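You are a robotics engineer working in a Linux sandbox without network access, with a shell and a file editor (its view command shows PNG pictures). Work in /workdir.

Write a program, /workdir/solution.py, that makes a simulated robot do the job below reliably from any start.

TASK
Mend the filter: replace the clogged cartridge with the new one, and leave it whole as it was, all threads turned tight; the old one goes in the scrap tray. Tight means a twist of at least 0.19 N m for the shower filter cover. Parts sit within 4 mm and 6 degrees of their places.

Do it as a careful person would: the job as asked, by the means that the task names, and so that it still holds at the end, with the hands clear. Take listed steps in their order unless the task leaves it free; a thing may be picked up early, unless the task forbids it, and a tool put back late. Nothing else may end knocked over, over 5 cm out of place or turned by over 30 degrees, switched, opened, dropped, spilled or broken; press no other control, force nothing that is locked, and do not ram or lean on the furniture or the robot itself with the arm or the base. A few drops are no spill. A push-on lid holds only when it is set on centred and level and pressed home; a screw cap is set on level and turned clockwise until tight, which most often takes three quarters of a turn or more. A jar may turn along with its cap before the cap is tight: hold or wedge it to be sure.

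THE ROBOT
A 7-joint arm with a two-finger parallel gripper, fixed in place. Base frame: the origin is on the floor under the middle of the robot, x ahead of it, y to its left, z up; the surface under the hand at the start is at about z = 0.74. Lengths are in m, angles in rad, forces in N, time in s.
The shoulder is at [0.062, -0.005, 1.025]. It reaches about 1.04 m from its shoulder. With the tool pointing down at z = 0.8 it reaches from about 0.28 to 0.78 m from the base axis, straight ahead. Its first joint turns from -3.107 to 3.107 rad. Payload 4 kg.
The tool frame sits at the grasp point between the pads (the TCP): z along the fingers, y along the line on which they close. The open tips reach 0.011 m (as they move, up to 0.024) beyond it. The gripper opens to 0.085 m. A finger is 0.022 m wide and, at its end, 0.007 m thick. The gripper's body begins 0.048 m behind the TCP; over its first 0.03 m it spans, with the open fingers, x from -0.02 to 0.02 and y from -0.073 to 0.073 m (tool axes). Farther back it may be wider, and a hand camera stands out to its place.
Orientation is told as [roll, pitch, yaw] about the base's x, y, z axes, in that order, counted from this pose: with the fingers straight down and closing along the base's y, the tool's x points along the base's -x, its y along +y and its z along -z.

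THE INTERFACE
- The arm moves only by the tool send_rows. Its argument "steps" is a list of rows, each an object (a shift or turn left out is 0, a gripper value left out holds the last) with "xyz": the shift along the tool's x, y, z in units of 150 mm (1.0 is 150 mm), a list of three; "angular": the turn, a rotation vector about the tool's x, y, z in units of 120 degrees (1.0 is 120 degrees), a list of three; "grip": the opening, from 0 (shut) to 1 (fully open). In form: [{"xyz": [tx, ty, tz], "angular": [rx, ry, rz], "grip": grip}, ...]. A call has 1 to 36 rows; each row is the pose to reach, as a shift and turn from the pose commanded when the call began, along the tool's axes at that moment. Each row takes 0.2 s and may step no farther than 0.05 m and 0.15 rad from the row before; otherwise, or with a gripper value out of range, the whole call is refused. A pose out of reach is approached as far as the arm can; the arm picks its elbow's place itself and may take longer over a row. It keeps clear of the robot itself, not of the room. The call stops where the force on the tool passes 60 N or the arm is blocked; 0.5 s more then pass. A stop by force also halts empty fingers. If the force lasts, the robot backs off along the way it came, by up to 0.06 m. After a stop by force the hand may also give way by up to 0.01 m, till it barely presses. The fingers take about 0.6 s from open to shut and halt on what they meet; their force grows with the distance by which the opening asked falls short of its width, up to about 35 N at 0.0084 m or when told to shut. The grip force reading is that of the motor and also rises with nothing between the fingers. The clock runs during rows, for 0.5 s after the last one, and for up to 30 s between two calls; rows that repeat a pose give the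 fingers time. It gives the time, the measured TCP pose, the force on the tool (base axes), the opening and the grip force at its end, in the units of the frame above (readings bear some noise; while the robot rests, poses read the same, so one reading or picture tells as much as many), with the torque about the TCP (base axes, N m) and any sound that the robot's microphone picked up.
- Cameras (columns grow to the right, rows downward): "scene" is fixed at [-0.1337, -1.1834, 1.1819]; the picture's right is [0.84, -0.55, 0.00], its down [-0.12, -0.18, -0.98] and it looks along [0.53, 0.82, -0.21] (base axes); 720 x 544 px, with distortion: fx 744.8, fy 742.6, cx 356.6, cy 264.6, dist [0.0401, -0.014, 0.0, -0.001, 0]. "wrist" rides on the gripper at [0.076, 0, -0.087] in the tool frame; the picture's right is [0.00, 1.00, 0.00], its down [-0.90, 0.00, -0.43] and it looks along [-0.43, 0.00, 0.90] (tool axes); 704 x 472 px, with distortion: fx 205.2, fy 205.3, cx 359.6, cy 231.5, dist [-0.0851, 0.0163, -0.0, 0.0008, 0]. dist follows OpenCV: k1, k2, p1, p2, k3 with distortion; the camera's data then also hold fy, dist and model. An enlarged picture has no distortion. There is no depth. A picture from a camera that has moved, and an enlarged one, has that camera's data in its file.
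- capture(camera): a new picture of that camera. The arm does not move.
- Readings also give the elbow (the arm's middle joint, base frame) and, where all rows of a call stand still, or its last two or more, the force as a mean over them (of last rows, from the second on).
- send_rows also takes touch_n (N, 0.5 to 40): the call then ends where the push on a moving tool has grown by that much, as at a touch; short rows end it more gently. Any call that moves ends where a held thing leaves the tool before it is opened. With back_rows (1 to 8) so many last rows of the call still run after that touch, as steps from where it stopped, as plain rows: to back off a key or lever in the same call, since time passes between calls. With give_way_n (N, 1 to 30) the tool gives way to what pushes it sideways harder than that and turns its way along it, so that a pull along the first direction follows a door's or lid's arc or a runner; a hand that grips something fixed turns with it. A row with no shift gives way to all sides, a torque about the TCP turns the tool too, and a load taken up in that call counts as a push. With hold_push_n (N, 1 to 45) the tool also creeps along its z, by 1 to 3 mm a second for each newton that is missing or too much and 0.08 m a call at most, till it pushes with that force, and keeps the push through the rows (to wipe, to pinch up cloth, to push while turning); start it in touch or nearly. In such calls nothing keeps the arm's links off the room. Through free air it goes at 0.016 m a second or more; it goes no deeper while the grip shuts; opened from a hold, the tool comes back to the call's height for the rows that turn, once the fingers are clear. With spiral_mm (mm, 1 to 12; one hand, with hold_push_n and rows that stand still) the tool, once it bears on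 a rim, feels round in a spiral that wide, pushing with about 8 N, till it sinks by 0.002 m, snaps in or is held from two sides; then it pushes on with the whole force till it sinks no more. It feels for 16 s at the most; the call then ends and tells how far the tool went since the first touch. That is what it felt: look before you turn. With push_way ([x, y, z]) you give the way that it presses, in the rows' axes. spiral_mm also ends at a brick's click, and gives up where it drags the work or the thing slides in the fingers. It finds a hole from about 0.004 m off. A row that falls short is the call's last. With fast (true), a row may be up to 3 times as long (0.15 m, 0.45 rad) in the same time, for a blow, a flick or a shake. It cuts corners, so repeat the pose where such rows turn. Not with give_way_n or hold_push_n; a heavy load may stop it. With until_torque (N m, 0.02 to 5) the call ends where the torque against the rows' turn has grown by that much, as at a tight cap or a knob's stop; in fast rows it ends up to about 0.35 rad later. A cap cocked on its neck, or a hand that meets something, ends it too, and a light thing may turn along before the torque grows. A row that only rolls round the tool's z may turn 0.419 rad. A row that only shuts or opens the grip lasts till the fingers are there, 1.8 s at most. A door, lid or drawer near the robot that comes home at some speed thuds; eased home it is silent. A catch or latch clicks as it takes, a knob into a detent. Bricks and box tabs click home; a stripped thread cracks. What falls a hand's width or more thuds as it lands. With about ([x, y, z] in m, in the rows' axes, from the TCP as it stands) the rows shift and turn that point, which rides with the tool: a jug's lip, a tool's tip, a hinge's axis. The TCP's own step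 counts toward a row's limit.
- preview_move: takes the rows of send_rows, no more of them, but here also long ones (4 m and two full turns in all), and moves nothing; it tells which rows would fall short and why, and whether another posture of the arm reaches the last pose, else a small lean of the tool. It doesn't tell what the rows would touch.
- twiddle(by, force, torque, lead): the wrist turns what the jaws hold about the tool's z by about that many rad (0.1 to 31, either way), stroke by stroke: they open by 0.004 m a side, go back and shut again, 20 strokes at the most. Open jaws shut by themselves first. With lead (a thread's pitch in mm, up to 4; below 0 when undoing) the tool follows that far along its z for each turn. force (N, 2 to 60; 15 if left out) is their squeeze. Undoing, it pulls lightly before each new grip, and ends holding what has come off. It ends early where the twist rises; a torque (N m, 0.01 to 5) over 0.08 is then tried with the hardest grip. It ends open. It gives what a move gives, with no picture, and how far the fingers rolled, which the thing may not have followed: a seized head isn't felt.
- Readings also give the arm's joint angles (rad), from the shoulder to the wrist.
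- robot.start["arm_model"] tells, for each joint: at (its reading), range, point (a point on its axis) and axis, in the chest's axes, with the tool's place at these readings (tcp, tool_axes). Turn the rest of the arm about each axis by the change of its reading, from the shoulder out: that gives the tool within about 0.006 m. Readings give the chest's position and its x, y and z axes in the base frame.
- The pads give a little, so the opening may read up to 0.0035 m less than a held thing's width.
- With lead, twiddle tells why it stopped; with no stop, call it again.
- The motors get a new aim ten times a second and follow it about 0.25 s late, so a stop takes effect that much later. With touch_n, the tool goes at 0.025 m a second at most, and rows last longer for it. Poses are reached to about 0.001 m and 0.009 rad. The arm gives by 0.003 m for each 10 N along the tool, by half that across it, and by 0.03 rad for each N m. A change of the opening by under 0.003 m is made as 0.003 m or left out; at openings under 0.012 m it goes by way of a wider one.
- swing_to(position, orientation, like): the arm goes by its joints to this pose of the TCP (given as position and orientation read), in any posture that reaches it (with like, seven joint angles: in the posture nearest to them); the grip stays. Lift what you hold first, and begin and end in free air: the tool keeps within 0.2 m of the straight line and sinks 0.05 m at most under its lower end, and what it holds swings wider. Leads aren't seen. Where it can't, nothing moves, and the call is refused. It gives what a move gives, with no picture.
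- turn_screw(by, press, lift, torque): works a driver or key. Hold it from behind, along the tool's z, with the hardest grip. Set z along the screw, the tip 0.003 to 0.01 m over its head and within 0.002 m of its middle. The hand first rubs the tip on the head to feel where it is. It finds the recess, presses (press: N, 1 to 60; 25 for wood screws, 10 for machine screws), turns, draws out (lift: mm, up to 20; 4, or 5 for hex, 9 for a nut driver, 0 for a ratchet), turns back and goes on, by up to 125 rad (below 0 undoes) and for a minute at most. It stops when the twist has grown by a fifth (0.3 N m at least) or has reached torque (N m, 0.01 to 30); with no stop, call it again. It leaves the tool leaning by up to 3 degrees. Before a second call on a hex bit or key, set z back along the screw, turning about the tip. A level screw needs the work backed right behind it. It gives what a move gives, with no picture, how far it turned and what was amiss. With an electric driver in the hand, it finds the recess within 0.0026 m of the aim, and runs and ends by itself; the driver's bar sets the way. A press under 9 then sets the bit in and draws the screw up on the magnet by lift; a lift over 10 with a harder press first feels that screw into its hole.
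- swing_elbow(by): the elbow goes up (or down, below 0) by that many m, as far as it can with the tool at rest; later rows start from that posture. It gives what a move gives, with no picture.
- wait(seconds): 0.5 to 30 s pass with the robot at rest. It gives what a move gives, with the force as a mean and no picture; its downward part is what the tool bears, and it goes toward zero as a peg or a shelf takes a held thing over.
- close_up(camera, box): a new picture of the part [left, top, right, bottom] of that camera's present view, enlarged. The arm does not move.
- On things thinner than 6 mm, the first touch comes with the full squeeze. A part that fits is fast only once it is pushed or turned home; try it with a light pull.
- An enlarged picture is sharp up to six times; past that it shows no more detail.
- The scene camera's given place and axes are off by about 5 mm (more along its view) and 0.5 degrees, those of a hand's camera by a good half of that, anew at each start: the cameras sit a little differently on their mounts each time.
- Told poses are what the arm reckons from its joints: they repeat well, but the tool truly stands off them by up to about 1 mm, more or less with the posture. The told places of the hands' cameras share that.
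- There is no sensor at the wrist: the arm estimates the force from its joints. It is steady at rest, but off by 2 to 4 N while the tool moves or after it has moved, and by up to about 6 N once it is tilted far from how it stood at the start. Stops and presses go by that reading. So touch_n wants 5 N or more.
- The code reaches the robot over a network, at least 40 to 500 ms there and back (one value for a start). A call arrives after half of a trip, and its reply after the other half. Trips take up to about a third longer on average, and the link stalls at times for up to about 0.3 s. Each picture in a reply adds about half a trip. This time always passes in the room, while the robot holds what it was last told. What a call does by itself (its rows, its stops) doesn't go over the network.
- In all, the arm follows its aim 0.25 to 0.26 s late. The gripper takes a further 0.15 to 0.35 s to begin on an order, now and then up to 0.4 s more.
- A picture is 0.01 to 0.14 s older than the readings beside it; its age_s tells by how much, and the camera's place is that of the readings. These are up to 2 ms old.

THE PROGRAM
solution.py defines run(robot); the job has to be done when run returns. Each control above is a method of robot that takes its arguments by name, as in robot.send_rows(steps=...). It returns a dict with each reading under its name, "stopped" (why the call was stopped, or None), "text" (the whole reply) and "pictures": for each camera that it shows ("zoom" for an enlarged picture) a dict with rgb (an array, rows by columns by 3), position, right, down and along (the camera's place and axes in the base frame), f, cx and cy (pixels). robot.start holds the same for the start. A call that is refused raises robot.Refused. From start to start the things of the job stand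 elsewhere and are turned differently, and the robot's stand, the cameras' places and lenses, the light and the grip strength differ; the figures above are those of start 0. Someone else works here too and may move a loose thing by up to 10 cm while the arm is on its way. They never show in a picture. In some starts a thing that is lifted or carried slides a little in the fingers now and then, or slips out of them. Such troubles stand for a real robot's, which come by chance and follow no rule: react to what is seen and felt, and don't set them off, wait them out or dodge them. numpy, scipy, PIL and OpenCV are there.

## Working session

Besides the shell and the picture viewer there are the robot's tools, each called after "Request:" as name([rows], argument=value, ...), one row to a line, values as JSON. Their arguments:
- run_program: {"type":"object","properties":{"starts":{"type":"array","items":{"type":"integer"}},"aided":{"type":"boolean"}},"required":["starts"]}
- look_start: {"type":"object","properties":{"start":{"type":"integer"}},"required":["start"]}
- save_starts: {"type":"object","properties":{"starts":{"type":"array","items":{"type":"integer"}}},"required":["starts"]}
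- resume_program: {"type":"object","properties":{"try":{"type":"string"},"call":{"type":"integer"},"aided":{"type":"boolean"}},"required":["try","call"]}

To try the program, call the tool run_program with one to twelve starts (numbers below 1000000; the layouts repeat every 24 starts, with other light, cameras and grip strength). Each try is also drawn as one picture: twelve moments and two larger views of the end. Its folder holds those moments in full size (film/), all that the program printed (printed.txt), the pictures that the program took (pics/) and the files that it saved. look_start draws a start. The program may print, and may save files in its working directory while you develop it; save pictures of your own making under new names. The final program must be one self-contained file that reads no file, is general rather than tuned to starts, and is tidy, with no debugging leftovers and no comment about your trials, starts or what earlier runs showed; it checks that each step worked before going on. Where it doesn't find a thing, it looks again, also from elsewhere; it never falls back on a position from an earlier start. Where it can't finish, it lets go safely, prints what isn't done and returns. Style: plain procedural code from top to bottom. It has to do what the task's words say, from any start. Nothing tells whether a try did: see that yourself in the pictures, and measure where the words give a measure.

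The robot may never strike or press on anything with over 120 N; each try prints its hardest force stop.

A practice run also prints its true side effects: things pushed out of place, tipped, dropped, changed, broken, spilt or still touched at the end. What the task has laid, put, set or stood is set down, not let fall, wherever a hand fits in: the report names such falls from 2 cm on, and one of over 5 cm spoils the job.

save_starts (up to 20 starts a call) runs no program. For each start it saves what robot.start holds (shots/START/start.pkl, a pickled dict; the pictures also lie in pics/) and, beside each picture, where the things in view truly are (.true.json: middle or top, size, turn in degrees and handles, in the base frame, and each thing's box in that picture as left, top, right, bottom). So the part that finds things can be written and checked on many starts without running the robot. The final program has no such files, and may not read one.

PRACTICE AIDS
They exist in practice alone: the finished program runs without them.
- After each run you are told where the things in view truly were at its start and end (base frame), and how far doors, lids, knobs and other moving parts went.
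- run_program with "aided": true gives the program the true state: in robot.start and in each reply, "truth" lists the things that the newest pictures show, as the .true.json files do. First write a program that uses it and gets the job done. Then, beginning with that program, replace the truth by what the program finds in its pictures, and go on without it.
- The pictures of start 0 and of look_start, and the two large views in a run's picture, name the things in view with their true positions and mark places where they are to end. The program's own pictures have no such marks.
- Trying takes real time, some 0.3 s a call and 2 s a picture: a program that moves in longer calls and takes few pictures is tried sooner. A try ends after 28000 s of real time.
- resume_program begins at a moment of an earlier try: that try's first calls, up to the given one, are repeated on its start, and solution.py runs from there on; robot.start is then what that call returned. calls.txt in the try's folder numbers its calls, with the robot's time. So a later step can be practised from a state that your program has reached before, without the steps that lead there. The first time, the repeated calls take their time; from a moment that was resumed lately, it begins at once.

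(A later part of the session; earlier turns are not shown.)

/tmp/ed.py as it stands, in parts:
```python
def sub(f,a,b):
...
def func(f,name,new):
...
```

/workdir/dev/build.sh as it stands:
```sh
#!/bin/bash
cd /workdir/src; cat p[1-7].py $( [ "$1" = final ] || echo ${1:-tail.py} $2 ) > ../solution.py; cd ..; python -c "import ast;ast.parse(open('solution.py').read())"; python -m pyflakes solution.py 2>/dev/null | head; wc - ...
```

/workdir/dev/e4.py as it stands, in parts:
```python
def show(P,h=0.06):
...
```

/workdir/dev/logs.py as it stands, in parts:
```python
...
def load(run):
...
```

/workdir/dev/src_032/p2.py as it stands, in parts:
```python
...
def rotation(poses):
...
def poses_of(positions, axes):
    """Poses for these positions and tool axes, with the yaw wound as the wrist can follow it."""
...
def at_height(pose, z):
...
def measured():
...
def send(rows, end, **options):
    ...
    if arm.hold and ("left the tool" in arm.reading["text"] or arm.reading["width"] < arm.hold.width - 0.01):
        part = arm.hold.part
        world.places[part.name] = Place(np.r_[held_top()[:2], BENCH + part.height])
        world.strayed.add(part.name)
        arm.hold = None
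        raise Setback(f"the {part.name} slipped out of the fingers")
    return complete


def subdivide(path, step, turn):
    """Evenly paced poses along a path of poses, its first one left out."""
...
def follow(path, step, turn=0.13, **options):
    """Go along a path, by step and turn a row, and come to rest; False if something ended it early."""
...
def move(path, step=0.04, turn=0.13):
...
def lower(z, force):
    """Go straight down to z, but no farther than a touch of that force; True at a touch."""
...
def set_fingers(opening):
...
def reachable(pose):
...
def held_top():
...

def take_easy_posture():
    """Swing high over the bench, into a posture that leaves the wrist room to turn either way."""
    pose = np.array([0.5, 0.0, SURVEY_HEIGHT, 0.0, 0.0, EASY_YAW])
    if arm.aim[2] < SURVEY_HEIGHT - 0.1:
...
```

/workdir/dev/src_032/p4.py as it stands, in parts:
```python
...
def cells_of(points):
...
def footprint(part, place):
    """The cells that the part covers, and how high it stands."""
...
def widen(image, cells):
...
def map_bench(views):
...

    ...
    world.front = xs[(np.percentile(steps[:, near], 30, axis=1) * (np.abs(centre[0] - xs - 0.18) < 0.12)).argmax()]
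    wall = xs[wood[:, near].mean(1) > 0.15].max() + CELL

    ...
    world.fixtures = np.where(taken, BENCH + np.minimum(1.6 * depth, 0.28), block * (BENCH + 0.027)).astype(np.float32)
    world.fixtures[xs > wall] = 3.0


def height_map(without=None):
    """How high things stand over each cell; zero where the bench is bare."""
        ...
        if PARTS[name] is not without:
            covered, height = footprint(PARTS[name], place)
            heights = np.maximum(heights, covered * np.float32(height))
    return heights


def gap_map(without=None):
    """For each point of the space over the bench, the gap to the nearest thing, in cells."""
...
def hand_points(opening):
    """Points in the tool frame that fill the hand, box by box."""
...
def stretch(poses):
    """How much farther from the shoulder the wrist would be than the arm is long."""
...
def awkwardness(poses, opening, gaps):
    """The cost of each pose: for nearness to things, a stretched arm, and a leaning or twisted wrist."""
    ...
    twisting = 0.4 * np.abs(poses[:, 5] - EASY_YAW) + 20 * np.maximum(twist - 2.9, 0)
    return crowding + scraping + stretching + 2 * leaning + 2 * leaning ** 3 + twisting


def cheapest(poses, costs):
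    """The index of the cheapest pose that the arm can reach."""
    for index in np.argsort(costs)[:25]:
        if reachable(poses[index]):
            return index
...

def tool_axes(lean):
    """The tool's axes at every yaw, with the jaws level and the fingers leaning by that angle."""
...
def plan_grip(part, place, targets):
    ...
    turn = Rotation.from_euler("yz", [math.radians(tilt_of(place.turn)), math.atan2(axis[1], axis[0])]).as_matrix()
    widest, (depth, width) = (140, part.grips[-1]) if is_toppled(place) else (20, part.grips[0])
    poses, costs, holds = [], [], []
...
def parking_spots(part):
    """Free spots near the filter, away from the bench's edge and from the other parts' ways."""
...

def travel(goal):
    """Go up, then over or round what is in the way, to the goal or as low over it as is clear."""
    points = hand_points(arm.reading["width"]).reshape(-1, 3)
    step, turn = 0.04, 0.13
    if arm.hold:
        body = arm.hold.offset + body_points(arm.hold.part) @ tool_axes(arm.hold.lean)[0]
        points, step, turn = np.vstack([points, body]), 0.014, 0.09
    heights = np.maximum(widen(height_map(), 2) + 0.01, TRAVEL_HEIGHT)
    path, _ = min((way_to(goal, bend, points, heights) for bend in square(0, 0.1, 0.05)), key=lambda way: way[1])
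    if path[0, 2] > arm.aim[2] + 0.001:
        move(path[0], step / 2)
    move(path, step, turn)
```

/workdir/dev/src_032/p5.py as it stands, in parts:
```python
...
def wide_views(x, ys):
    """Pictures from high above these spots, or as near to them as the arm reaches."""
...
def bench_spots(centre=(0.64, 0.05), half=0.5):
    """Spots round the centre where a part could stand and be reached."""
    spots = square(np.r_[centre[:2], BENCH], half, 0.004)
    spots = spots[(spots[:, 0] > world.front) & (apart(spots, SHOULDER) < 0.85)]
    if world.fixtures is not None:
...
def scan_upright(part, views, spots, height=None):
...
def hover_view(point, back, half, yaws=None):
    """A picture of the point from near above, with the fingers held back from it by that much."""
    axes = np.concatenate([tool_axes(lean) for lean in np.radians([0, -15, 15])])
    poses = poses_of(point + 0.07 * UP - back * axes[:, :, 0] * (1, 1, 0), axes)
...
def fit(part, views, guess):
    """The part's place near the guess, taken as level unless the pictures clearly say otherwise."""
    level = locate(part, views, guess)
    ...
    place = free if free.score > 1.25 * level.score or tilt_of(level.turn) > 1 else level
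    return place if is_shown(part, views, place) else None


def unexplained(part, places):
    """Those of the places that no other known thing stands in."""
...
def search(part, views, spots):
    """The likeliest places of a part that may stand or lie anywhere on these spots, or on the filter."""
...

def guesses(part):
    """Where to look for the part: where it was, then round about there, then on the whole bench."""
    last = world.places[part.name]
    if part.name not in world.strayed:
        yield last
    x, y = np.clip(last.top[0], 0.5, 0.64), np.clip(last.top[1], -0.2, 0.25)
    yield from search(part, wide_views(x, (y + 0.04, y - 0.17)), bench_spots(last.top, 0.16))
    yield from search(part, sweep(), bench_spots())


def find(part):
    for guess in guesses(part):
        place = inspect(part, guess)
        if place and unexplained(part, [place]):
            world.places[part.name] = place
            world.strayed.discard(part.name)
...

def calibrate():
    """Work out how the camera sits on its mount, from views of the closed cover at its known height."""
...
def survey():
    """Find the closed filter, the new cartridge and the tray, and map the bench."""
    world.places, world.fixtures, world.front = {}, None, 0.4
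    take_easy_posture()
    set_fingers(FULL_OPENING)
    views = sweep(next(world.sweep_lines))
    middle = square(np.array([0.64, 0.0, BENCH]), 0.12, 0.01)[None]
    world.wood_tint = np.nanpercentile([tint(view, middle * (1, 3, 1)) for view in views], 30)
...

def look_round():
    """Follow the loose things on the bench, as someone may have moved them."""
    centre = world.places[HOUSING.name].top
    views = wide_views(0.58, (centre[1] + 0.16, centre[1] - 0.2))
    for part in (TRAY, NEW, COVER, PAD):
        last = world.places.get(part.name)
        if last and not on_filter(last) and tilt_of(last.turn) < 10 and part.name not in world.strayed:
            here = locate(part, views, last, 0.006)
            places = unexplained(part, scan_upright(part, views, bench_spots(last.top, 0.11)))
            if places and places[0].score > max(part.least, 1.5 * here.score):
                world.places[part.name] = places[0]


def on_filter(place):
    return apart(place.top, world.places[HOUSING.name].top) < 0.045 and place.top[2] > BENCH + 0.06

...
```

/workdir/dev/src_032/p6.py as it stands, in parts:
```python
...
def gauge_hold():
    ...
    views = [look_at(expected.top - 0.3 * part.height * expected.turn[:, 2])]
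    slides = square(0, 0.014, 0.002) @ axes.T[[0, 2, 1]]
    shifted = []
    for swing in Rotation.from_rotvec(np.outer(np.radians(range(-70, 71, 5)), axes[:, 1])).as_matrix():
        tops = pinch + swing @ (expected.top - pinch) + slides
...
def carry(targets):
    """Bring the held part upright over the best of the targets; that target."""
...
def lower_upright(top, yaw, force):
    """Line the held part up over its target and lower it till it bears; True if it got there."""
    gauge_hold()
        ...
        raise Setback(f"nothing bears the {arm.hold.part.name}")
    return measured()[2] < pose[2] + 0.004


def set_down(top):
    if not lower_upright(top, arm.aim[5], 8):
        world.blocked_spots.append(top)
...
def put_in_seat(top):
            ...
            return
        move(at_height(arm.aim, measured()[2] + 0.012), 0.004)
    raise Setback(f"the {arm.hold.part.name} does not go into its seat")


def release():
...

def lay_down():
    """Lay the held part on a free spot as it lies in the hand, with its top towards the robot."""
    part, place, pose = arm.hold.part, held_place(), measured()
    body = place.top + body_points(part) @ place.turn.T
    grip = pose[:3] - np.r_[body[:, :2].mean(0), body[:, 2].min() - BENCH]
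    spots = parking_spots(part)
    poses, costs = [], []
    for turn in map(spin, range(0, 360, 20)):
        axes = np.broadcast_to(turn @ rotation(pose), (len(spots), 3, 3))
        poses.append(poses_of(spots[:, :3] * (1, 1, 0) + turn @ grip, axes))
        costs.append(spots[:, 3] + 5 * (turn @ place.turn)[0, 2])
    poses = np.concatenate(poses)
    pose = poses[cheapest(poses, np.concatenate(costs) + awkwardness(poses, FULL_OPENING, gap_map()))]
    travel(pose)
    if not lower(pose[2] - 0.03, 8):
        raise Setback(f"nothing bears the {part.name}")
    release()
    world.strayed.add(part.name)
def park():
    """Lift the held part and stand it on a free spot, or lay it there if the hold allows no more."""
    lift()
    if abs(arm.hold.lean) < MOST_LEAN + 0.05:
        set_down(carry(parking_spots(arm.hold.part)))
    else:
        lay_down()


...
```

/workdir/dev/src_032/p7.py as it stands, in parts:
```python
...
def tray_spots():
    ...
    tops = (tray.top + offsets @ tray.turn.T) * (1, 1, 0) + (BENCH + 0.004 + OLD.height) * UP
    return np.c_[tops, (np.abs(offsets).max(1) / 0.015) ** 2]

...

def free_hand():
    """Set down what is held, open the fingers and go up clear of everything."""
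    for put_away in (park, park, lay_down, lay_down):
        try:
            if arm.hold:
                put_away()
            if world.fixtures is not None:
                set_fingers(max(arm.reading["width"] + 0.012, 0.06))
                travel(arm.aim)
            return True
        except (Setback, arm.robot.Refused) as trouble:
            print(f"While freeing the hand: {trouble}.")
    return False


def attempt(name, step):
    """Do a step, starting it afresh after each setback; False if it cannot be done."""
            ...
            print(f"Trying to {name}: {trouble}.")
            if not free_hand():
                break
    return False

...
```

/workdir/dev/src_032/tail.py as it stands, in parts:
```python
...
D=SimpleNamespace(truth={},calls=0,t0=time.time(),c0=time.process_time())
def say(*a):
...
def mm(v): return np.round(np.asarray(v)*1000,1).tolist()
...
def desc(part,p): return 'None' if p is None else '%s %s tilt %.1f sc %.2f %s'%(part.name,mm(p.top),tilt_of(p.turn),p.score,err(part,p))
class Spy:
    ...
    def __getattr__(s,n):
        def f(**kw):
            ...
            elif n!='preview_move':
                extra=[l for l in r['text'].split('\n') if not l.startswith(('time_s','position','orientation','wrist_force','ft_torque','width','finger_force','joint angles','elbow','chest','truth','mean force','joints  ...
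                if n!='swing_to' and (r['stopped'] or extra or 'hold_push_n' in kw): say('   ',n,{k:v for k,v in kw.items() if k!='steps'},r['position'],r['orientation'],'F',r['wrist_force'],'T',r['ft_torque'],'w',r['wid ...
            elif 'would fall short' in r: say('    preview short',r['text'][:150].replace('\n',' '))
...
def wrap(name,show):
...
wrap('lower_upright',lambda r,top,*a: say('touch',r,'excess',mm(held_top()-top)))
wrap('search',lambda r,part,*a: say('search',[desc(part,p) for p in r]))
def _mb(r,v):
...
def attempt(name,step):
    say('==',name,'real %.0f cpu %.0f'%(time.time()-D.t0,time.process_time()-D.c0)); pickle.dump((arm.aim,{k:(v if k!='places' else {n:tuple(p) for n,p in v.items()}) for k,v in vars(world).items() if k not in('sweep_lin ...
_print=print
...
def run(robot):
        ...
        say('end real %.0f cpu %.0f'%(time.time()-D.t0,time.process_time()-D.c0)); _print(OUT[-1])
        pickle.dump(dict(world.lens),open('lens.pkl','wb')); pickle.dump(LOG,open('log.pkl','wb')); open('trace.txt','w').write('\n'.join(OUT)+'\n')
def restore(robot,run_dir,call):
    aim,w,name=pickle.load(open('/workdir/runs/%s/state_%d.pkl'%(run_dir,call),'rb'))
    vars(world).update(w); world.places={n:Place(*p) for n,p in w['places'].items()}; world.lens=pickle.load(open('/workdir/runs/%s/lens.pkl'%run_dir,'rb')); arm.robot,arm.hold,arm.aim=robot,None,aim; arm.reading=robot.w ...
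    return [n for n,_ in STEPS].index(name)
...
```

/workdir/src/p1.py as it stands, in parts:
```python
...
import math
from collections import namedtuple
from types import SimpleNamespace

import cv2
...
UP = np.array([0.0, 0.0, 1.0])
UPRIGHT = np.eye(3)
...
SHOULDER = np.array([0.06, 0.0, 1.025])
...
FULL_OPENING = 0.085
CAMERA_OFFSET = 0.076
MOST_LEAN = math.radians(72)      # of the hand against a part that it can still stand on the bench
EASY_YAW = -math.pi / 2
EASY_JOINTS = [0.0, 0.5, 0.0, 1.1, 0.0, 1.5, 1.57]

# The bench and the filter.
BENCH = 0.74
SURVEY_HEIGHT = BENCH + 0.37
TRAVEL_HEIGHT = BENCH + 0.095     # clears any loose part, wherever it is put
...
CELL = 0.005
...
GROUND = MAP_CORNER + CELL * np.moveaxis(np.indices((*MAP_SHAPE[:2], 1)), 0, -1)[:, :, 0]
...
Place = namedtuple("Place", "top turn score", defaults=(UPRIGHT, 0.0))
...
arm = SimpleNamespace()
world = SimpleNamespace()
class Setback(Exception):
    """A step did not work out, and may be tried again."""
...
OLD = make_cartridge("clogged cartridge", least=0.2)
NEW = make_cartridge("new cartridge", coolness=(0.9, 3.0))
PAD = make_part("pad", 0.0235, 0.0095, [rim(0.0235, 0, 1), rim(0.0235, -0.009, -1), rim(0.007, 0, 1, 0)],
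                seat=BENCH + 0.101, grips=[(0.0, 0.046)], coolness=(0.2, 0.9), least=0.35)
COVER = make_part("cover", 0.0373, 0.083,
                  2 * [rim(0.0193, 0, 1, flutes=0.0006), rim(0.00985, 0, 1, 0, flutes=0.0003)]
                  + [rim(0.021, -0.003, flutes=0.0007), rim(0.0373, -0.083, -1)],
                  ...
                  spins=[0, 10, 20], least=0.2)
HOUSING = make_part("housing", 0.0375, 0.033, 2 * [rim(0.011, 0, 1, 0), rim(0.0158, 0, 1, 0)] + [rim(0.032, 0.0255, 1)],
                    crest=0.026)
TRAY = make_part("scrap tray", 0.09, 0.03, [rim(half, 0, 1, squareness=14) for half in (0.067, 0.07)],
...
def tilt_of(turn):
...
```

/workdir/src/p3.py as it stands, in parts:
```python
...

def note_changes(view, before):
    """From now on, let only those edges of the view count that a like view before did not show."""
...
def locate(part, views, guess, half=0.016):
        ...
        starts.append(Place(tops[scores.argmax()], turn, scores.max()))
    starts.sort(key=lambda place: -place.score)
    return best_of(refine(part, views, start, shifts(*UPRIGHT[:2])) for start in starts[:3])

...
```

View /tmp/m.png

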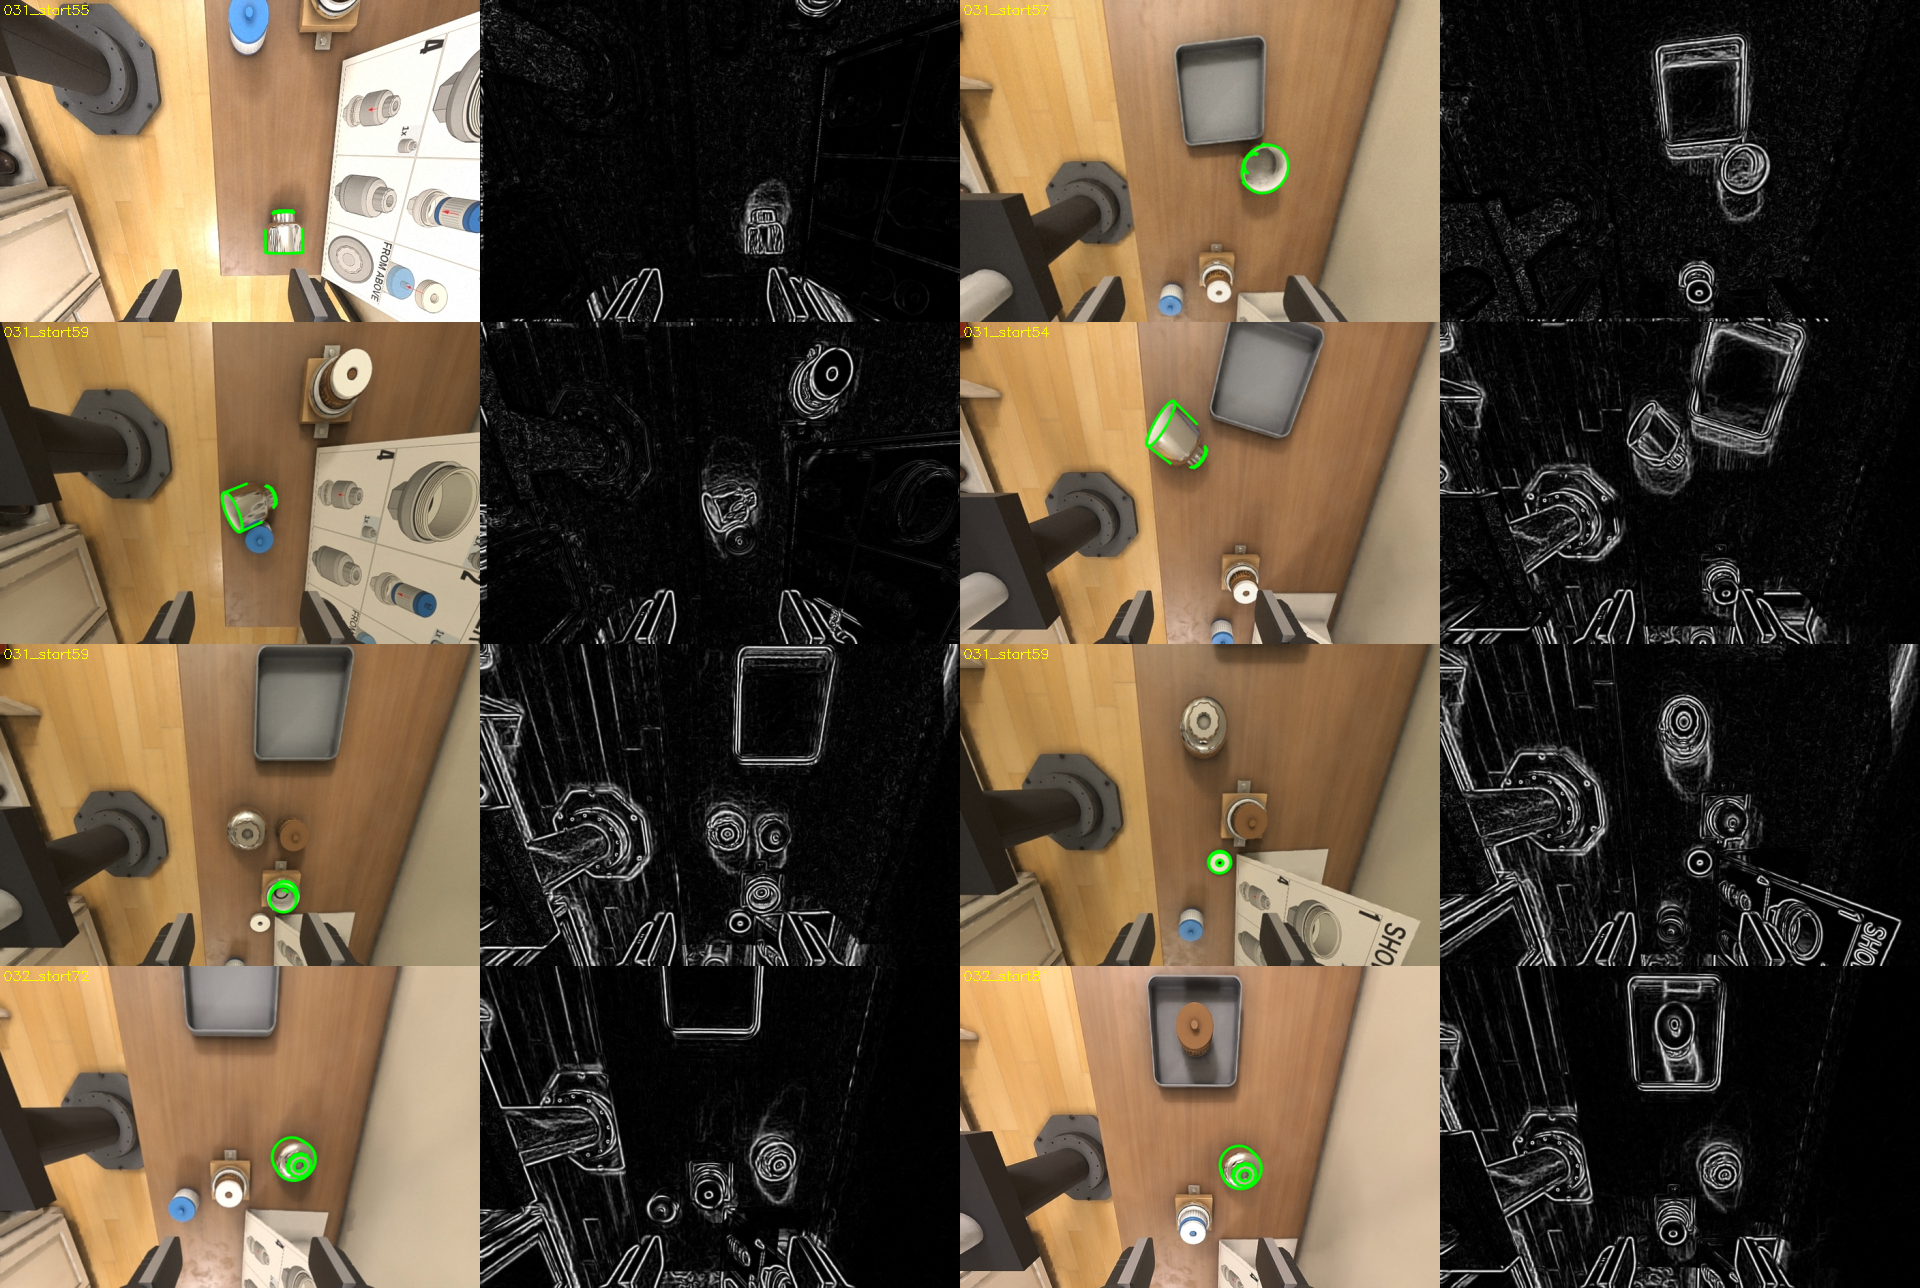

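```bash
cd /workdir; cat > /tmp/e3.py <<'E'
exec(open('/tmp/ed.py').read())
sub('p1.py','''EASY_JOINTS = [0.0, 0.5, 0.0, 1.1, 0.0, 1.5, 1.57]
''','''EASY_JOINTS = [0.0, 0.5, 0.0, 1.1, 0.0, 1.5, 1.57]
''')
sub('p1.py','''                    crest=0.026)''','''                    crest=0.026, least=0.4)''')
# motion
sub('p2.py','''        part = arm.hold.part
        world.places[part.name] = Place(np.r_[held_top()[:2], BENCH + part.height])
        world.strayed.add(part.name)
        arm.hold = None
        raise Setback(f"the {part.name} slipped out of the fingers")
    return complete
''','''        part, top, arm.hold = arm.hold.part, held_top(), None
        beneath = height_map()[apart(GROUND, top) < part.radius].max(initial=BENCH)
        world.places[part.name] = Place(np.r_[top[:2], beneath + part.height])
        world.strayed.add(part.name)
        raise Setback(f"the {part.name} slipped out of the fingers")
    return complete
''')
func('p2.py','take_easy_posture','')
# vision
func('p3.py','note_changes','''
def changes(view, before):
    """The view with only those edges counting that a like view before did not show."""
    rows, columns = np.indices(view.light.shape[:2])
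    eye, axes = camera(view)
    rays = np.dstack([(columns - view.cx) / view.f, (rows - view.cy) / view.f, 1 + 0 * rows]) @ axes
    ground = eye + rays * (BENCH - eye[2]) / rays[..., 2:]
    change = view.light - sample(before.light, project(before, ground))
    return SimpleNamespace(**{**vars(view), "change": change, "edges": {}})
''')
func('p3.py','scan','''
def is_vacant(part, place):
    """Whether the place is beside or above every other thing whose place is known."""
    for name, other in world.places.items():
        thing = PARTS[name]
        if thing is not part and TRAY.name not in (name, part.name) and name not in world.strayed:
            beside = apart(middle_of(part, place), middle_of(thing, other)) > 0.75 * (part.radius + thing.radius)
            if not beside and place.top[2] < other.top[2] + 0.006:
                return False
    return True


def scan(part, views, spots, height, turns):
    """The best separate places for the part's top, over these spots at that height and with these turns."""
    tops = np.c_[spots[:, :2], np.full(len(spots), height)]
    scores = np.array([match(part, views, tops, turn, 0.002) for turn in turns])
    places = []
    while len(places) < 8 and scores.max() > 0:
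        turn, spot = np.unravel_index(scores.argmax(), scores.shape)
        places.append(refine(part, views, Place(tops[spot], turns[turn]), shifts(*UPRIGHT[:2]) + swivels(UP), 0.002))
        scores[:, apart(tops, tops[spot]) < 0.02] = 0
    return ranked(place for place in places if right_colour(part, views, place) and is_vacant(part, place))
''')
func('p3.py','best_of','''
def ranked(places):
    return sorted(places, key=lambda place: -place.score)


def best_of(places):
    return ranked(places)[0]
''')
sub('p3.py','''    starts.sort(key=lambda place: -place.score)
    return best_of(refine(part, views, start, shifts(*UPRIGHT[:2])) for start in starts[:3])''','''    return best_of(refine(part, views, start, shifts(*UPRIGHT[:2])) for start in starts)''')
# map
sub('p4.py','''    wall = xs[wood''','''    world.wall = xs[wood''')
sub('p4.py','''world.fixtures[xs > wall]''','''world.fixtures[xs > world.wall]''')
sub('p4.py','''            covered, height = footprint(PARTS[name], place)
''','''            covered, height = footprint(PARTS[name], place)
            if name == TRAY.name:
                covered -= cv2.erode(covered, np.ones((5, 5), np.uint8))
''')
sub('p4.py','''    return crowding + scraping + stretching + 2 * leaning + 2 * leaning ** 3 + twisting''',
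'''    costs = crowding + scraping + stretching + 2 * leaning + 2 * leaning ** 3 + twisting
    return np.where(points[..., 0].max((1, 2)) < world.wall - CELL, costs, np.inf)''')
sub('p4.py','''        if reachable(poses[index]):''','''        if np.isfinite(costs[index]) and reachable(poses[index]):''')
sub('p4.py','''    widest, (depth, width) = (140, part.grips[-1]) if is_toppled(place) else (20, part.grips[0])''',
'''    widest, (depth, width) = (150, part.grips[-1]) if is_toppled(place) else (20, part.grips[0])''')
func('p4.py','way_to','''
def ramped(needs):
    """The least values that meet these needs and change gently from one to the next."""
    steps = np.arange(len(needs))
    return (needs - 0.012 * np.abs(steps[:, None] - steps)).max(1)


def way_to(goal, bend, points, heights):
    """A path to the goal, bent aside, kept off the wall and raised over the heights; and its cost."""
    middle = (arm.aim + goal) / 2 + np.r_[bend, 0, 0, 0]
    path = np.vstack([arm.aim, subdivide(np.array([arm.aim, middle, goal]), 0.008, 0.06)])
    around = points @ rotation(path).transpose(0, 2, 1)
    path[:, 0] -= ramped((path[:, 0] + around[..., 0].max(1) - world.wall + 0.012).clip(0))
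    where = path[:, None, :3] + around
    path[:, 2] = ramped(path[:, 2] + (heights[cells_of(where)[:2]] - where[..., 2]).max(1).clip(0))
    length = np.linalg.norm(np.diff(path[:, :3], axis=0), axis=1).sum()
    return path, length + 10 * stretch(path).clip(0).sum()
''')
func('p4.py','travel','''
def travel(goal):
    """Go up, then over or round what is in the way, to the goal or as near over it as is clear."""
    points = hand_points(arm.reading["width"]).reshape(-1, 3)
    step, turn = 0.04, 0.13
    if arm.hold:
        body = arm.hold.offset + body_points(arm.hold.part) @ tool_axes(arm.hold.lean)[0]
        points, step, turn = np.vstack([points, body]), 0.014, 0.09
    heights = np.maximum(widen(height_map(), 2) + 0.014, TRAVEL_HEIGHT)
    for _ in range(3):
        path, _ = min((way_to(goal, bend, points, heights) for bend in square(0, 0.1, 0.05)), key=lambda way: way[1])
        if path[0, 2] > arm.aim[2] + 0.001:
            move(at_height(arm.aim, path[0, 2]), step / 2)
        if follow(path, step, turn) or np.abs(arm.aim - path[-1]).max() < 0.02:
            return
        if arm.reading["stopped"]:
            break
    raise Setback("the arm does not get through")


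def take_easy_posture():
    """Go high over the bench, into a posture that leaves the wrist room to turn either way."""
    pose = np.array([0.5, 0.0, SURVEY_HEIGHT, 0.0, 0.0, EASY_YAW])
    if world.fixtures is not None:
        with suppress(Setback):
            travel(pose)
    with suppress(arm.robot.Refused):
        arm.reading = arm.robot.swing_to(position=pose[:3].tolist(), orientation=pose[3:].tolist(), like=EASY_JOINTS)
    arm.aim = poses_of(measured()[:3], rotation(measured()))
''')
sub('p1.py','''from collections import namedtuple
''','''from collections import namedtuple
from contextlib import suppress
''')
# finding
func('p5.py','sweep','''
def sweep():
    """Pictures from high above, along the whole bench."""
    return wide_views(world.sweep_line, (0.26, 0.07, -0.12, -0.31))
''')
sub('p5.py','(apart(spots, SHOULDER) < 0.85)','(apart(spots, SHOULDER) < 0.9)')
sub('p5.py','np.radians([0, -15, 15])','np.radians([0, -15, 15, -30, 30])')
func('p5.py','inspect','''
def close_views(part, guess):
    """Pictures of the guessed place from two sides."""
    point, half = guess.top + part.crest * UP, part.radius + 0.03
    if is_toppled(guess):
        point, half = middle_of(part, guess) + 0.01 * UP, half + 0.02
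    return [hover_view(point, back, half) for back in (CAMERA_OFFSET, 0.0)]
''')
sub('p5.py','''    return place if is_shown(part, views, place) else None''','''    return place if is_shown(part, views, place) and is_vacant(part, place) else None''')
sub('p5.py','''unless the pictures clearly say otherwise."""''','''unless the pictures clearly say otherwise; or None."""''')
func('p5.py','unexplained','')
func('p5.py','search','''
def guesses(part):
    """The likeliest places of a part that may stand or lie anywhere on the bench or on the filter."""
    set_fingers(FULL_OPENING)
    views, spots = sweep(), bench_spots()
    places = scan_upright(part, views, spots)
    news = [changes(view, before) for view, before in zip(views, world.first_views)]
    for tilt, height in part.toppled:
        places += scan(part, news, spots[::2], BENCH + height, tilted([tilt], 15))
    if part.grips:
        spots = square(world.places[HOUSING.name].top, 0.04, 0.004)
        scans = [scan(part, views, spots, part.seat + rise, tilted([0, 15, 30], 45)) for rise in np.arange(6) * 0.009]
        places += ranked(itertools.chain(*scans))[:2]
    return ranked(places)[:6]
''')
s=open('/workdir/src/p5.py').read(); i=s.index('def guesses(part):\n    """Where to look'); j=s.index('def calibrate')
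s=s[:i]+'''def search(part):
    """Look the whole bench over for the part, and check each likely place from near by."""
    hidden = PAD if part is COVER else HOUSING
    for guess in guesses(part):
        with suppress(Setback):
            views = close_views(part, guess)
            place = fit(part, views, guess)
            bare = is_shown(hidden, views, locate(hidden, views, world.places[hidden.name], 0.002))
            if place and not (bare and on_filter(place)):
                return place
    raise Setback(f"the {part.name} is not to be seen")


def find(part):
    """The part's exact place: where it was, or else wherever a search finds it."""
    last = world.places[part.name]
    place = None if part.name in world.strayed else fit(part, close_views(part, last), last)
    world.places[part.name] = place or search(part)
    world.strayed.discard(part.name)
    return world.places[part.name]


'''+s[j:]
open('/workdir/src/p5.py','w').write(s)
sub('p5.py','''    views = sweep(next(world.sweep_lines))
''','''    world.sweep_line = next(world.sweep_lines)
    world.first_views = views = sweep()
''')
sub('p5.py','''    world.places, world.fixtures, world.front = {}, None, 0.4
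    take_easy_posture()
''','''    take_easy_posture()
    world.places, world.fixtures, world.front = {}, None, 0.4
''')
func('p5.py','look_round','''
def look_round():
    """Follow the loose things on the bench, as someone may have moved them."""
    centre = world.places[HOUSING.name].top
    views = wide_views(0.58, (centre[1] + 0.16, centre[1] - 0.2))
    for part in (TRAY, NEW, COVER, PAD, OLD):
        last = world.places[part.name]
        if tilt_of(last.turn) > 10:
            world.strayed.add(part.name)
        if part is not OLD and part.name not in world.strayed and not on_filter(last):
            here = locate(part, views, last, 0.006)
            places = scan_upright(part, views, bench_spots(last.top, 0.11))
            if places and places[0].score > max(part.least, 1.5 * here.score):
                world.places[part.name] = places[0]
''')
# handling
sub('p6.py','square(0, 0.014, 0.002)','square(0, 0.02, 0.002)')
sub('p6.py','range(-70, 71, 5)','range(-30, 31, 5)')
sub('p6.py','''    return measured()[2] < pose[2] + 0.004
''','''    if measured()[2] < pose[2] + 0.004:
        return True
    move(at_height(arm.aim, measured()[2] + 0.012), 0.004)
    return False
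''')
sub('p6.py','''"""Line the held part up over its target and lower it till it bears; True if it got there."""''','''"""Line the held part up over its target and lower it till it bears. If that is too soon, lift it again."""''')
sub('p6.py','''    if not lower_upright(top, arm.aim[5], 8):''','''    if not any(lower_upright(top, arm.aim[5], 8) for _ in range(2)):''')
sub('p6.py','''            return
        move(at_height(arm.aim, measured()[2] + 0.012), 0.004)
''','''            return
''')
func('p6.py','lay_down','''
def lay_down():
    """Lay the held part on its side on a free spot, with its top towards the robot."""
    part, lean = arm.hold.part, arm.hold.lean
    tilt, height = part.toppled[0]
    spots = np.repeat(parking_spots(part), len(tool_axes(0)), 0)
    axes = np.resize(tool_axes(lean - math.copysign(math.radians(tilt), lean)), (len(spots), 3, 3))
    ups = axes @ tool_axes(lean)[0, 2]
    tops = (spots[:, :3] + ups * part.height / 2) * (1, 1, 0) + (BENCH + height) * UP
    poses = poses_of(tops - axes @ arm.hold.offset, axes)
    pose = poses[cheapest(poses, spots[:, 3] + 5 * ups[:, 0] + awkwardness(poses, FULL_OPENING, gap_map()))]
    travel(pose)
    if not lower(pose[2] - 0.03, 8):
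        raise Setback(f"nothing bears the {part.name}")
    release()
    world.strayed.add(part.name)
''')
sub('p6.py','''    if abs(arm.hold.lean) < MOST_LEAN + 0.05:
        set_down(carry(parking_spots(arm.hold.part)))
    else:
        lay_down()
''','''    if abs(arm.hold.lean) > MOST_LEAN + 0.05 and arm.hold.part.toppled:
        lay_down()
    else:
        set_down(carry(parking_spots(arm.hold.part)))
''')
sub('p7.py','(np.abs(offsets).max(1) / 0.015) ** 2','np.abs(offsets).max(1) / 0.003')
func('p7.py','free_hand','''
def free_hand():
    """Set down what is held, if need be just where it is; then open the fingers and go up clear."""
    for _ in range(3):
        with suppress(Setback, arm.robot.Refused):
            if arm.hold:
                park()
    with suppress(Setback, arm.robot.Refused):
        if arm.hold:
            lower(BENCH, 8)
            world.strayed.add(arm.hold.part.name)
            release()
    with suppress(Setback, arm.robot.Refused):
        set_fingers(max(arm.reading["width"] + 0.012, 0.06))
        take_easy_posture()
''')
sub('p7.py','''            if not free_hand():
                break
''','''            free_hand()
''')
sub('tail.py',"wrap('search',lambda r,part,*a: say('search',[desc(part,p) for p in r]))","wrap('guesses',lambda r,part,*a: [say('guess',desc(part,p)) for p in r[:4]])")
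sub('tail.py',"if k not in('sweep_lines','lens')},name)","if k not in('sweep_lines','lens','first_views')},name)")
sub('tail.py',"pickle.dump(dict(world.lens),open('lens.pkl','wb'));","pickle.dump(dict(world.lens),open('lens.pkl','wb')); pickle.dump([SimpleNamespace(**{**vars(v),'edges':{},'light':v.light.astype(np.float16)}) for v in world.first_views],open('first.pkl','wb'));")
sub('tail.py',"arm.robot,arm.hold,arm.aim=robot,None,aim;","world.first_views=[SimpleNamespace(**{**vars(v),'light':v.light.astype(np.float32)}) for v in pickle.load(open('/workdir/runs/%s/first.pkl'%run_dir,'rb'))]; arm.robot,arm.hold,arm.aim=robot,None,aim;")
sub('tail.py',"""str(extra).replace(""","""str([x for x in extra if 'stops so far' not in x]).replace(""")
sub('tail.py',"""'mean force','joints allow'))]""","""'mean force','joints allow','stops so far'))]""")
E
python /tmp/e3.py; grep -n "unexplained\|inspect\|\.lying" src/p*.py; dev/build.sh
```

```text
1361 solution.py
```

```bash
cd /workdir; cat > src/x_drop.py <<'E'
X=SimpleNamespace(rng=None,left=None,count={})
PROB={'pad':0.5,'clogged cartridge':0.9,'new cartridge':0.9,'cover':0.8}; TILT=0.25; MAXN=2; OFFSET=0.3
_take=take
def take(part,place,targets):
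    if X.rng is None: X.rng=np.random.default_rng(int(abs(world.mount[0])*1e7)+D.calls)
    X.left=None; _take(part,place,targets); n=X.count.get(D.step,0)
    if n<MAXN and X.rng.random()<PROB[part.name]*0.6**n and not is_toppled(place): X.left=X.rng.uniform(0.02,0.34)
_pg=plan_grip
def plan_grip(part,place,targets):
    pose,hold=_pg(part,place,targets)
    if part is not PAD and not is_toppled(place) and X.rng.random()<OFFSET:
        d=np.array([X.rng.uniform(-0.011,0.011),0,-X.rng.uniform(0,0.009)]); pose=pose+np.r_[rotation(pose)@d,0,0,0]; say('OFFSET',mm(d))
    return pose,hold
_send=send
def send(rows,end,**o):
    if arm.hold and X.left is not None and 'xyz' in rows[0]:
        P=np.array([[0,0,0]]+[r['xyz'] for r in rows])*0.15; s=np.cumsum(np.linalg.norm(np.diff(P,axis=0),axis=1))
        if s[-1]>X.left and not o:
            k=int(np.searchsorted(s,X.left)); X.left=None; X.count[D.step]=X.count.get(D.step,0)+1
            tilt=X.rng.uniform(-TILT,TILT)*(X.rng.random()<0.5); hold=arm.hold
            rows=[dict(r) for r in rows[:k+1]]
            if k<2: tilt=0
            for i in range(2 if tilt else 0): rows[-1-i]['angular']=(np.array(rows[-1-i]['angular'])+[0,np.clip(tilt,-0.12*(2-i),0.12*(2-i))*(1-i/2)/2.094,0]).tolist()
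            rows.append(dict(rows[-1])); rows[-2]['grip']=min((hold.width+0.016)/0.085,1)
            try: arm.reading=arm.robot.send_rows(steps=rows)
            except arm.robot.Refused: say('no drop'); return _send(rows[:1],arm.aim)
            arm.aim=measured(); say('DROP',hold.part.name,'tilt %.0f'%math.degrees(tilt),mm(held_top()),'filter',mm(held_top()-world.places['housing'].top)[:2]); arm.reading=arm.robot.wait(seconds=1.5)
            arm.reading['text']+=' left the tool'; arm.robot.fake=True
            return _send([{'xyz':[0,0,0]}],arm.aim)
        X.left-=s[-1]
    return _send(rows,end,**o)
_g=Spy.__getattr__
def _ga(s,n):
    if n=='fake': return False
    f=_g(s,n)
    def g(**k):
        r=f(**k)
        if s.fake and n=='send_rows': s.fake=False; r['text']+=' left the tool'
        return r
    return g
Spy.__getattr__=_ga
_at2=attempt
def attempt(name,step):
    D.step=name; return _at2(name,step)
E
dev/build.sh tail.py x_drop.py
```

```text
1405 solution.py
```

Request:
run_program(starts=[83,84,85,87], aided=true)

```text
start 83: the program ran to its end; ended at 1899 s after 1140 calls; force stops 0; side effects: none; picture: runs/033_start83/film.png
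truly, at the start (base frame, m): new cartridge middle [0.607, -0.181, 0.773], turned -103.0 degrees; shower filter cover middle [0.715, 0.05, 0.827], turned -90.0 degrees; scrap tray top [0.72, 0.37, 0.744], turned -90.0 degrees; shower filter housing middle [0.715, 0.05, 0.772], turned -90.0 degrees
truly, at the end (base frame, m): new cartridge middle [0.715, 0.05, 0.805], turned -27.0 degrees; sediment pad middle [0.716, 0.05, 0.836], turned -89.0 degrees; shower filter cover middle [0.829, 0.504, 0.778], turned 78.0 degrees; clogged cartridge middle [0.719, 0.371, 0.777], turned -132.0 degrees; scrap tray top [0.719, 0.373, 0.744], turned -89.0 degrees; shower filter housing middle [0.715, 0.05, 0.772], turned -88.0 degrees
121 Trying to set the cover aside: the cover slipped out of the fingers.
205 Trying to set the cover aside: the arm does not get through.
356 Trying to set the cover aside: something is in the way of the cover.
574 Trying to fit the new cartridge: the new cartridge slipped out of the fingers.
664 Trying to fit the new cartridge: the new cartridge slipped out of the fingers.
810 Trying to set the cover on: the cover slipped out of the fingers.
885 Trying to set the cover on: the cover is not to be seen.
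938 Trying to set the cover on: the cover is not to be seen.
1013 Trying to set the cover on: the cover is not to be seen.
1065 Trying to set the cover on: the cover is not to be seen.
1137 Trying to set the cover on: the cover is not to be seen.
1140 Not done: set the cover on, screw the cover tight, move the hand clear.
1140 1899.0 end real 1968 cpu 633

start 84: the program ran to its end; ended at 1300 s after 641 calls; force stops 0; side effects: none; picture: runs/033_start84/film.png
truly, at the start (base frame, m): new cartridge middle [0.505, -0.02, 0.773], turned 129.0 degrees; shower filter cover middle [0.615, 0.0, 0.827], turned -90.0 degrees; scrap tray top [0.62, 0.32, 0.744], turned -90.0 degrees; scrap tray middle [0.62, 0.32, 0.755], turned -90.0 degrees
truly, at the end (base frame, m): shower filter cover middle [0.615, 0.0, 0.827], turned -111.0 degrees; clogged cartridge middle [0.62, 0.321, 0.777], turned -62.0 degrees; scrap tray top [0.62, 0.32, 0.744], turned -90.0 degrees; shower filter housing middle [0.615, 0.0, 0.772], turned -94.0 degrees; scrap tray middle [0.62, 0.32, 0.755], turned -90.0 degrees
124 Trying to set the cover aside: the cover slipped out of the fingers.
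175 Trying to set the pad aside: the pad slipped out of the fingers.
278 Trying to fit the new cartridge: the new cartridge slipped out of the fingers.
331 Trying to fit the new cartridge: the new cartridge slipped out of the fingers.
441 Trying to fit the pad: the pad slipped out of the fingers.
497 Trying to set the cover on: the cover slipped out of the fingers.
640 The cover is tightened with 0.50 N m.
641 The filter is mended.
641 1299.6 end real 1305 cpu 279

start 85: the program ran to its end; ended at 1105 s after 538 calls; force stops 0; side effects: none; picture: runs/033_start85/film.png
truly, at the start (base frame, m): new cartridge middle [0.535, -0.186, 0.773], turned 17.0 degrees; shower filter cover middle [0.665, -0.1, 0.827], turned -90.0 degrees; scrap tray top [0.67, 0.22, 0.744], turned -90.0 degrees; shower filter housing middle [0.665, -0.1, 0.772], turned -90.0 degrees; scrap tray middle [0.67, 0.22, 0.755], turned -90.0 degrees
truly, at the end (base frame, m): new cartridge middle [0.529, -0.197, 0.773], turned 12.0 degrees; sediment pad middle [0.741, 0.005, 0.745], turned -89.0 degrees; shower filter cover middle [0.587, 0.034, 0.782], turned -164.0 degrees; clogged cartridge middle [0.753, 0.094, 0.773], turned -79.0 degrees; scrap tray top [0.671, 0.232, 0.744], turned -89.0 degrees; shower filter housing middle [0.665, -0.099, 0.772], turned -90.0 degrees
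120 Trying to set the cover aside: the cover slipped out of the fingers.
152 Trying to set the cover aside: the open fingers met something.
220 Trying to set the cover aside: the cover has moved.
352 Trying to put the clogged cartridge in the tray: the clogged cartridge slipped out of the fingers.
411 Trying to put the clogged cartridge in the tray: the clogged cartridge has moved.
441 Trying to put the clogged cartridge in the tray: the clogged cartridge slipped out of the fingers.
477 Trying to put the clogged cartridge in the tray: the fingers did not close on the clogged cartridge.
505 Trying to put the clogged cartridge in the tray: the fingers did not close on the clogged cartridge.
534 Trying to put the clogged cartridge in the tray: the fingers did not close on the clogged cartridge.
538 Not done: put the clogged cartridge in the tray, fit the new cartridge, fit the pad, set the cover on, screw the cover tight, move the hand clear.
538 1104.5 end real 1235 cpu 396

start 87: the program ran to its end; ended at 885 s after 452 calls; force stops 0; side effects: none; picture: runs/033_start87/film.png
truly, at the start (base frame, m): new cartridge middle [0.462, -0.143, 0.773], turned 6.0 degrees; shower filter cover middle [0.565, 0.0, 0.827], turned -90.0 degrees; scrap tray top [0.57, 0.32, 0.744], turned -90.0 degrees; shower filter housing middle [0.565, 0.0, 0.772], turned -90.0 degrees; leaflet middle [0.695, -0.285, 0.873], turned -90.0 degrees
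truly, at the end (base frame, m): new cartridge middle [0.462, -0.143, 0.773], turned 6.0 degrees; sediment pad middle [0.489, 0.104, 0.745], turned -89.0 degrees; shower filter cover middle [0.701, 0.06, 0.782], turned -90.0 degrees; clogged cartridge middle [0.631, 0.152, 0.767], turned 75.0 degrees; shower filter housing middle [0.564, 0.0, 0.772], turned -90.0 degrees; leaflet middle [0.695, -0.285, 0.873], turned -90.0 degrees
212 Trying to put the clogged cartridge in the tray: the clogged cartridge slipped out of the fingers.
257 Trying to put the clogged cartridge in the tray: the clogged cartridge slipped out of the fingers.
363 Trying to put the clogged cartridge in the tray: the fingers did not close on the clogged cartridge.
392 Trying to put the clogged cartridge in the tray: the fingers did not close on the clogged cartridge.
421 Trying to put the clogged cartridge in the tray: the fingers did not close on the clogged cartridge.
448 Trying to put the clogged cartridge in the tray: the fingers did not close on the clogged cartridge.
452 Not done: put the clogged cartridge in the tray, fit the new cartridge, fit the pad, set the cover on, screw the cover tight, move the hand clear.
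452  884.8 end real 927 cpu 222
```

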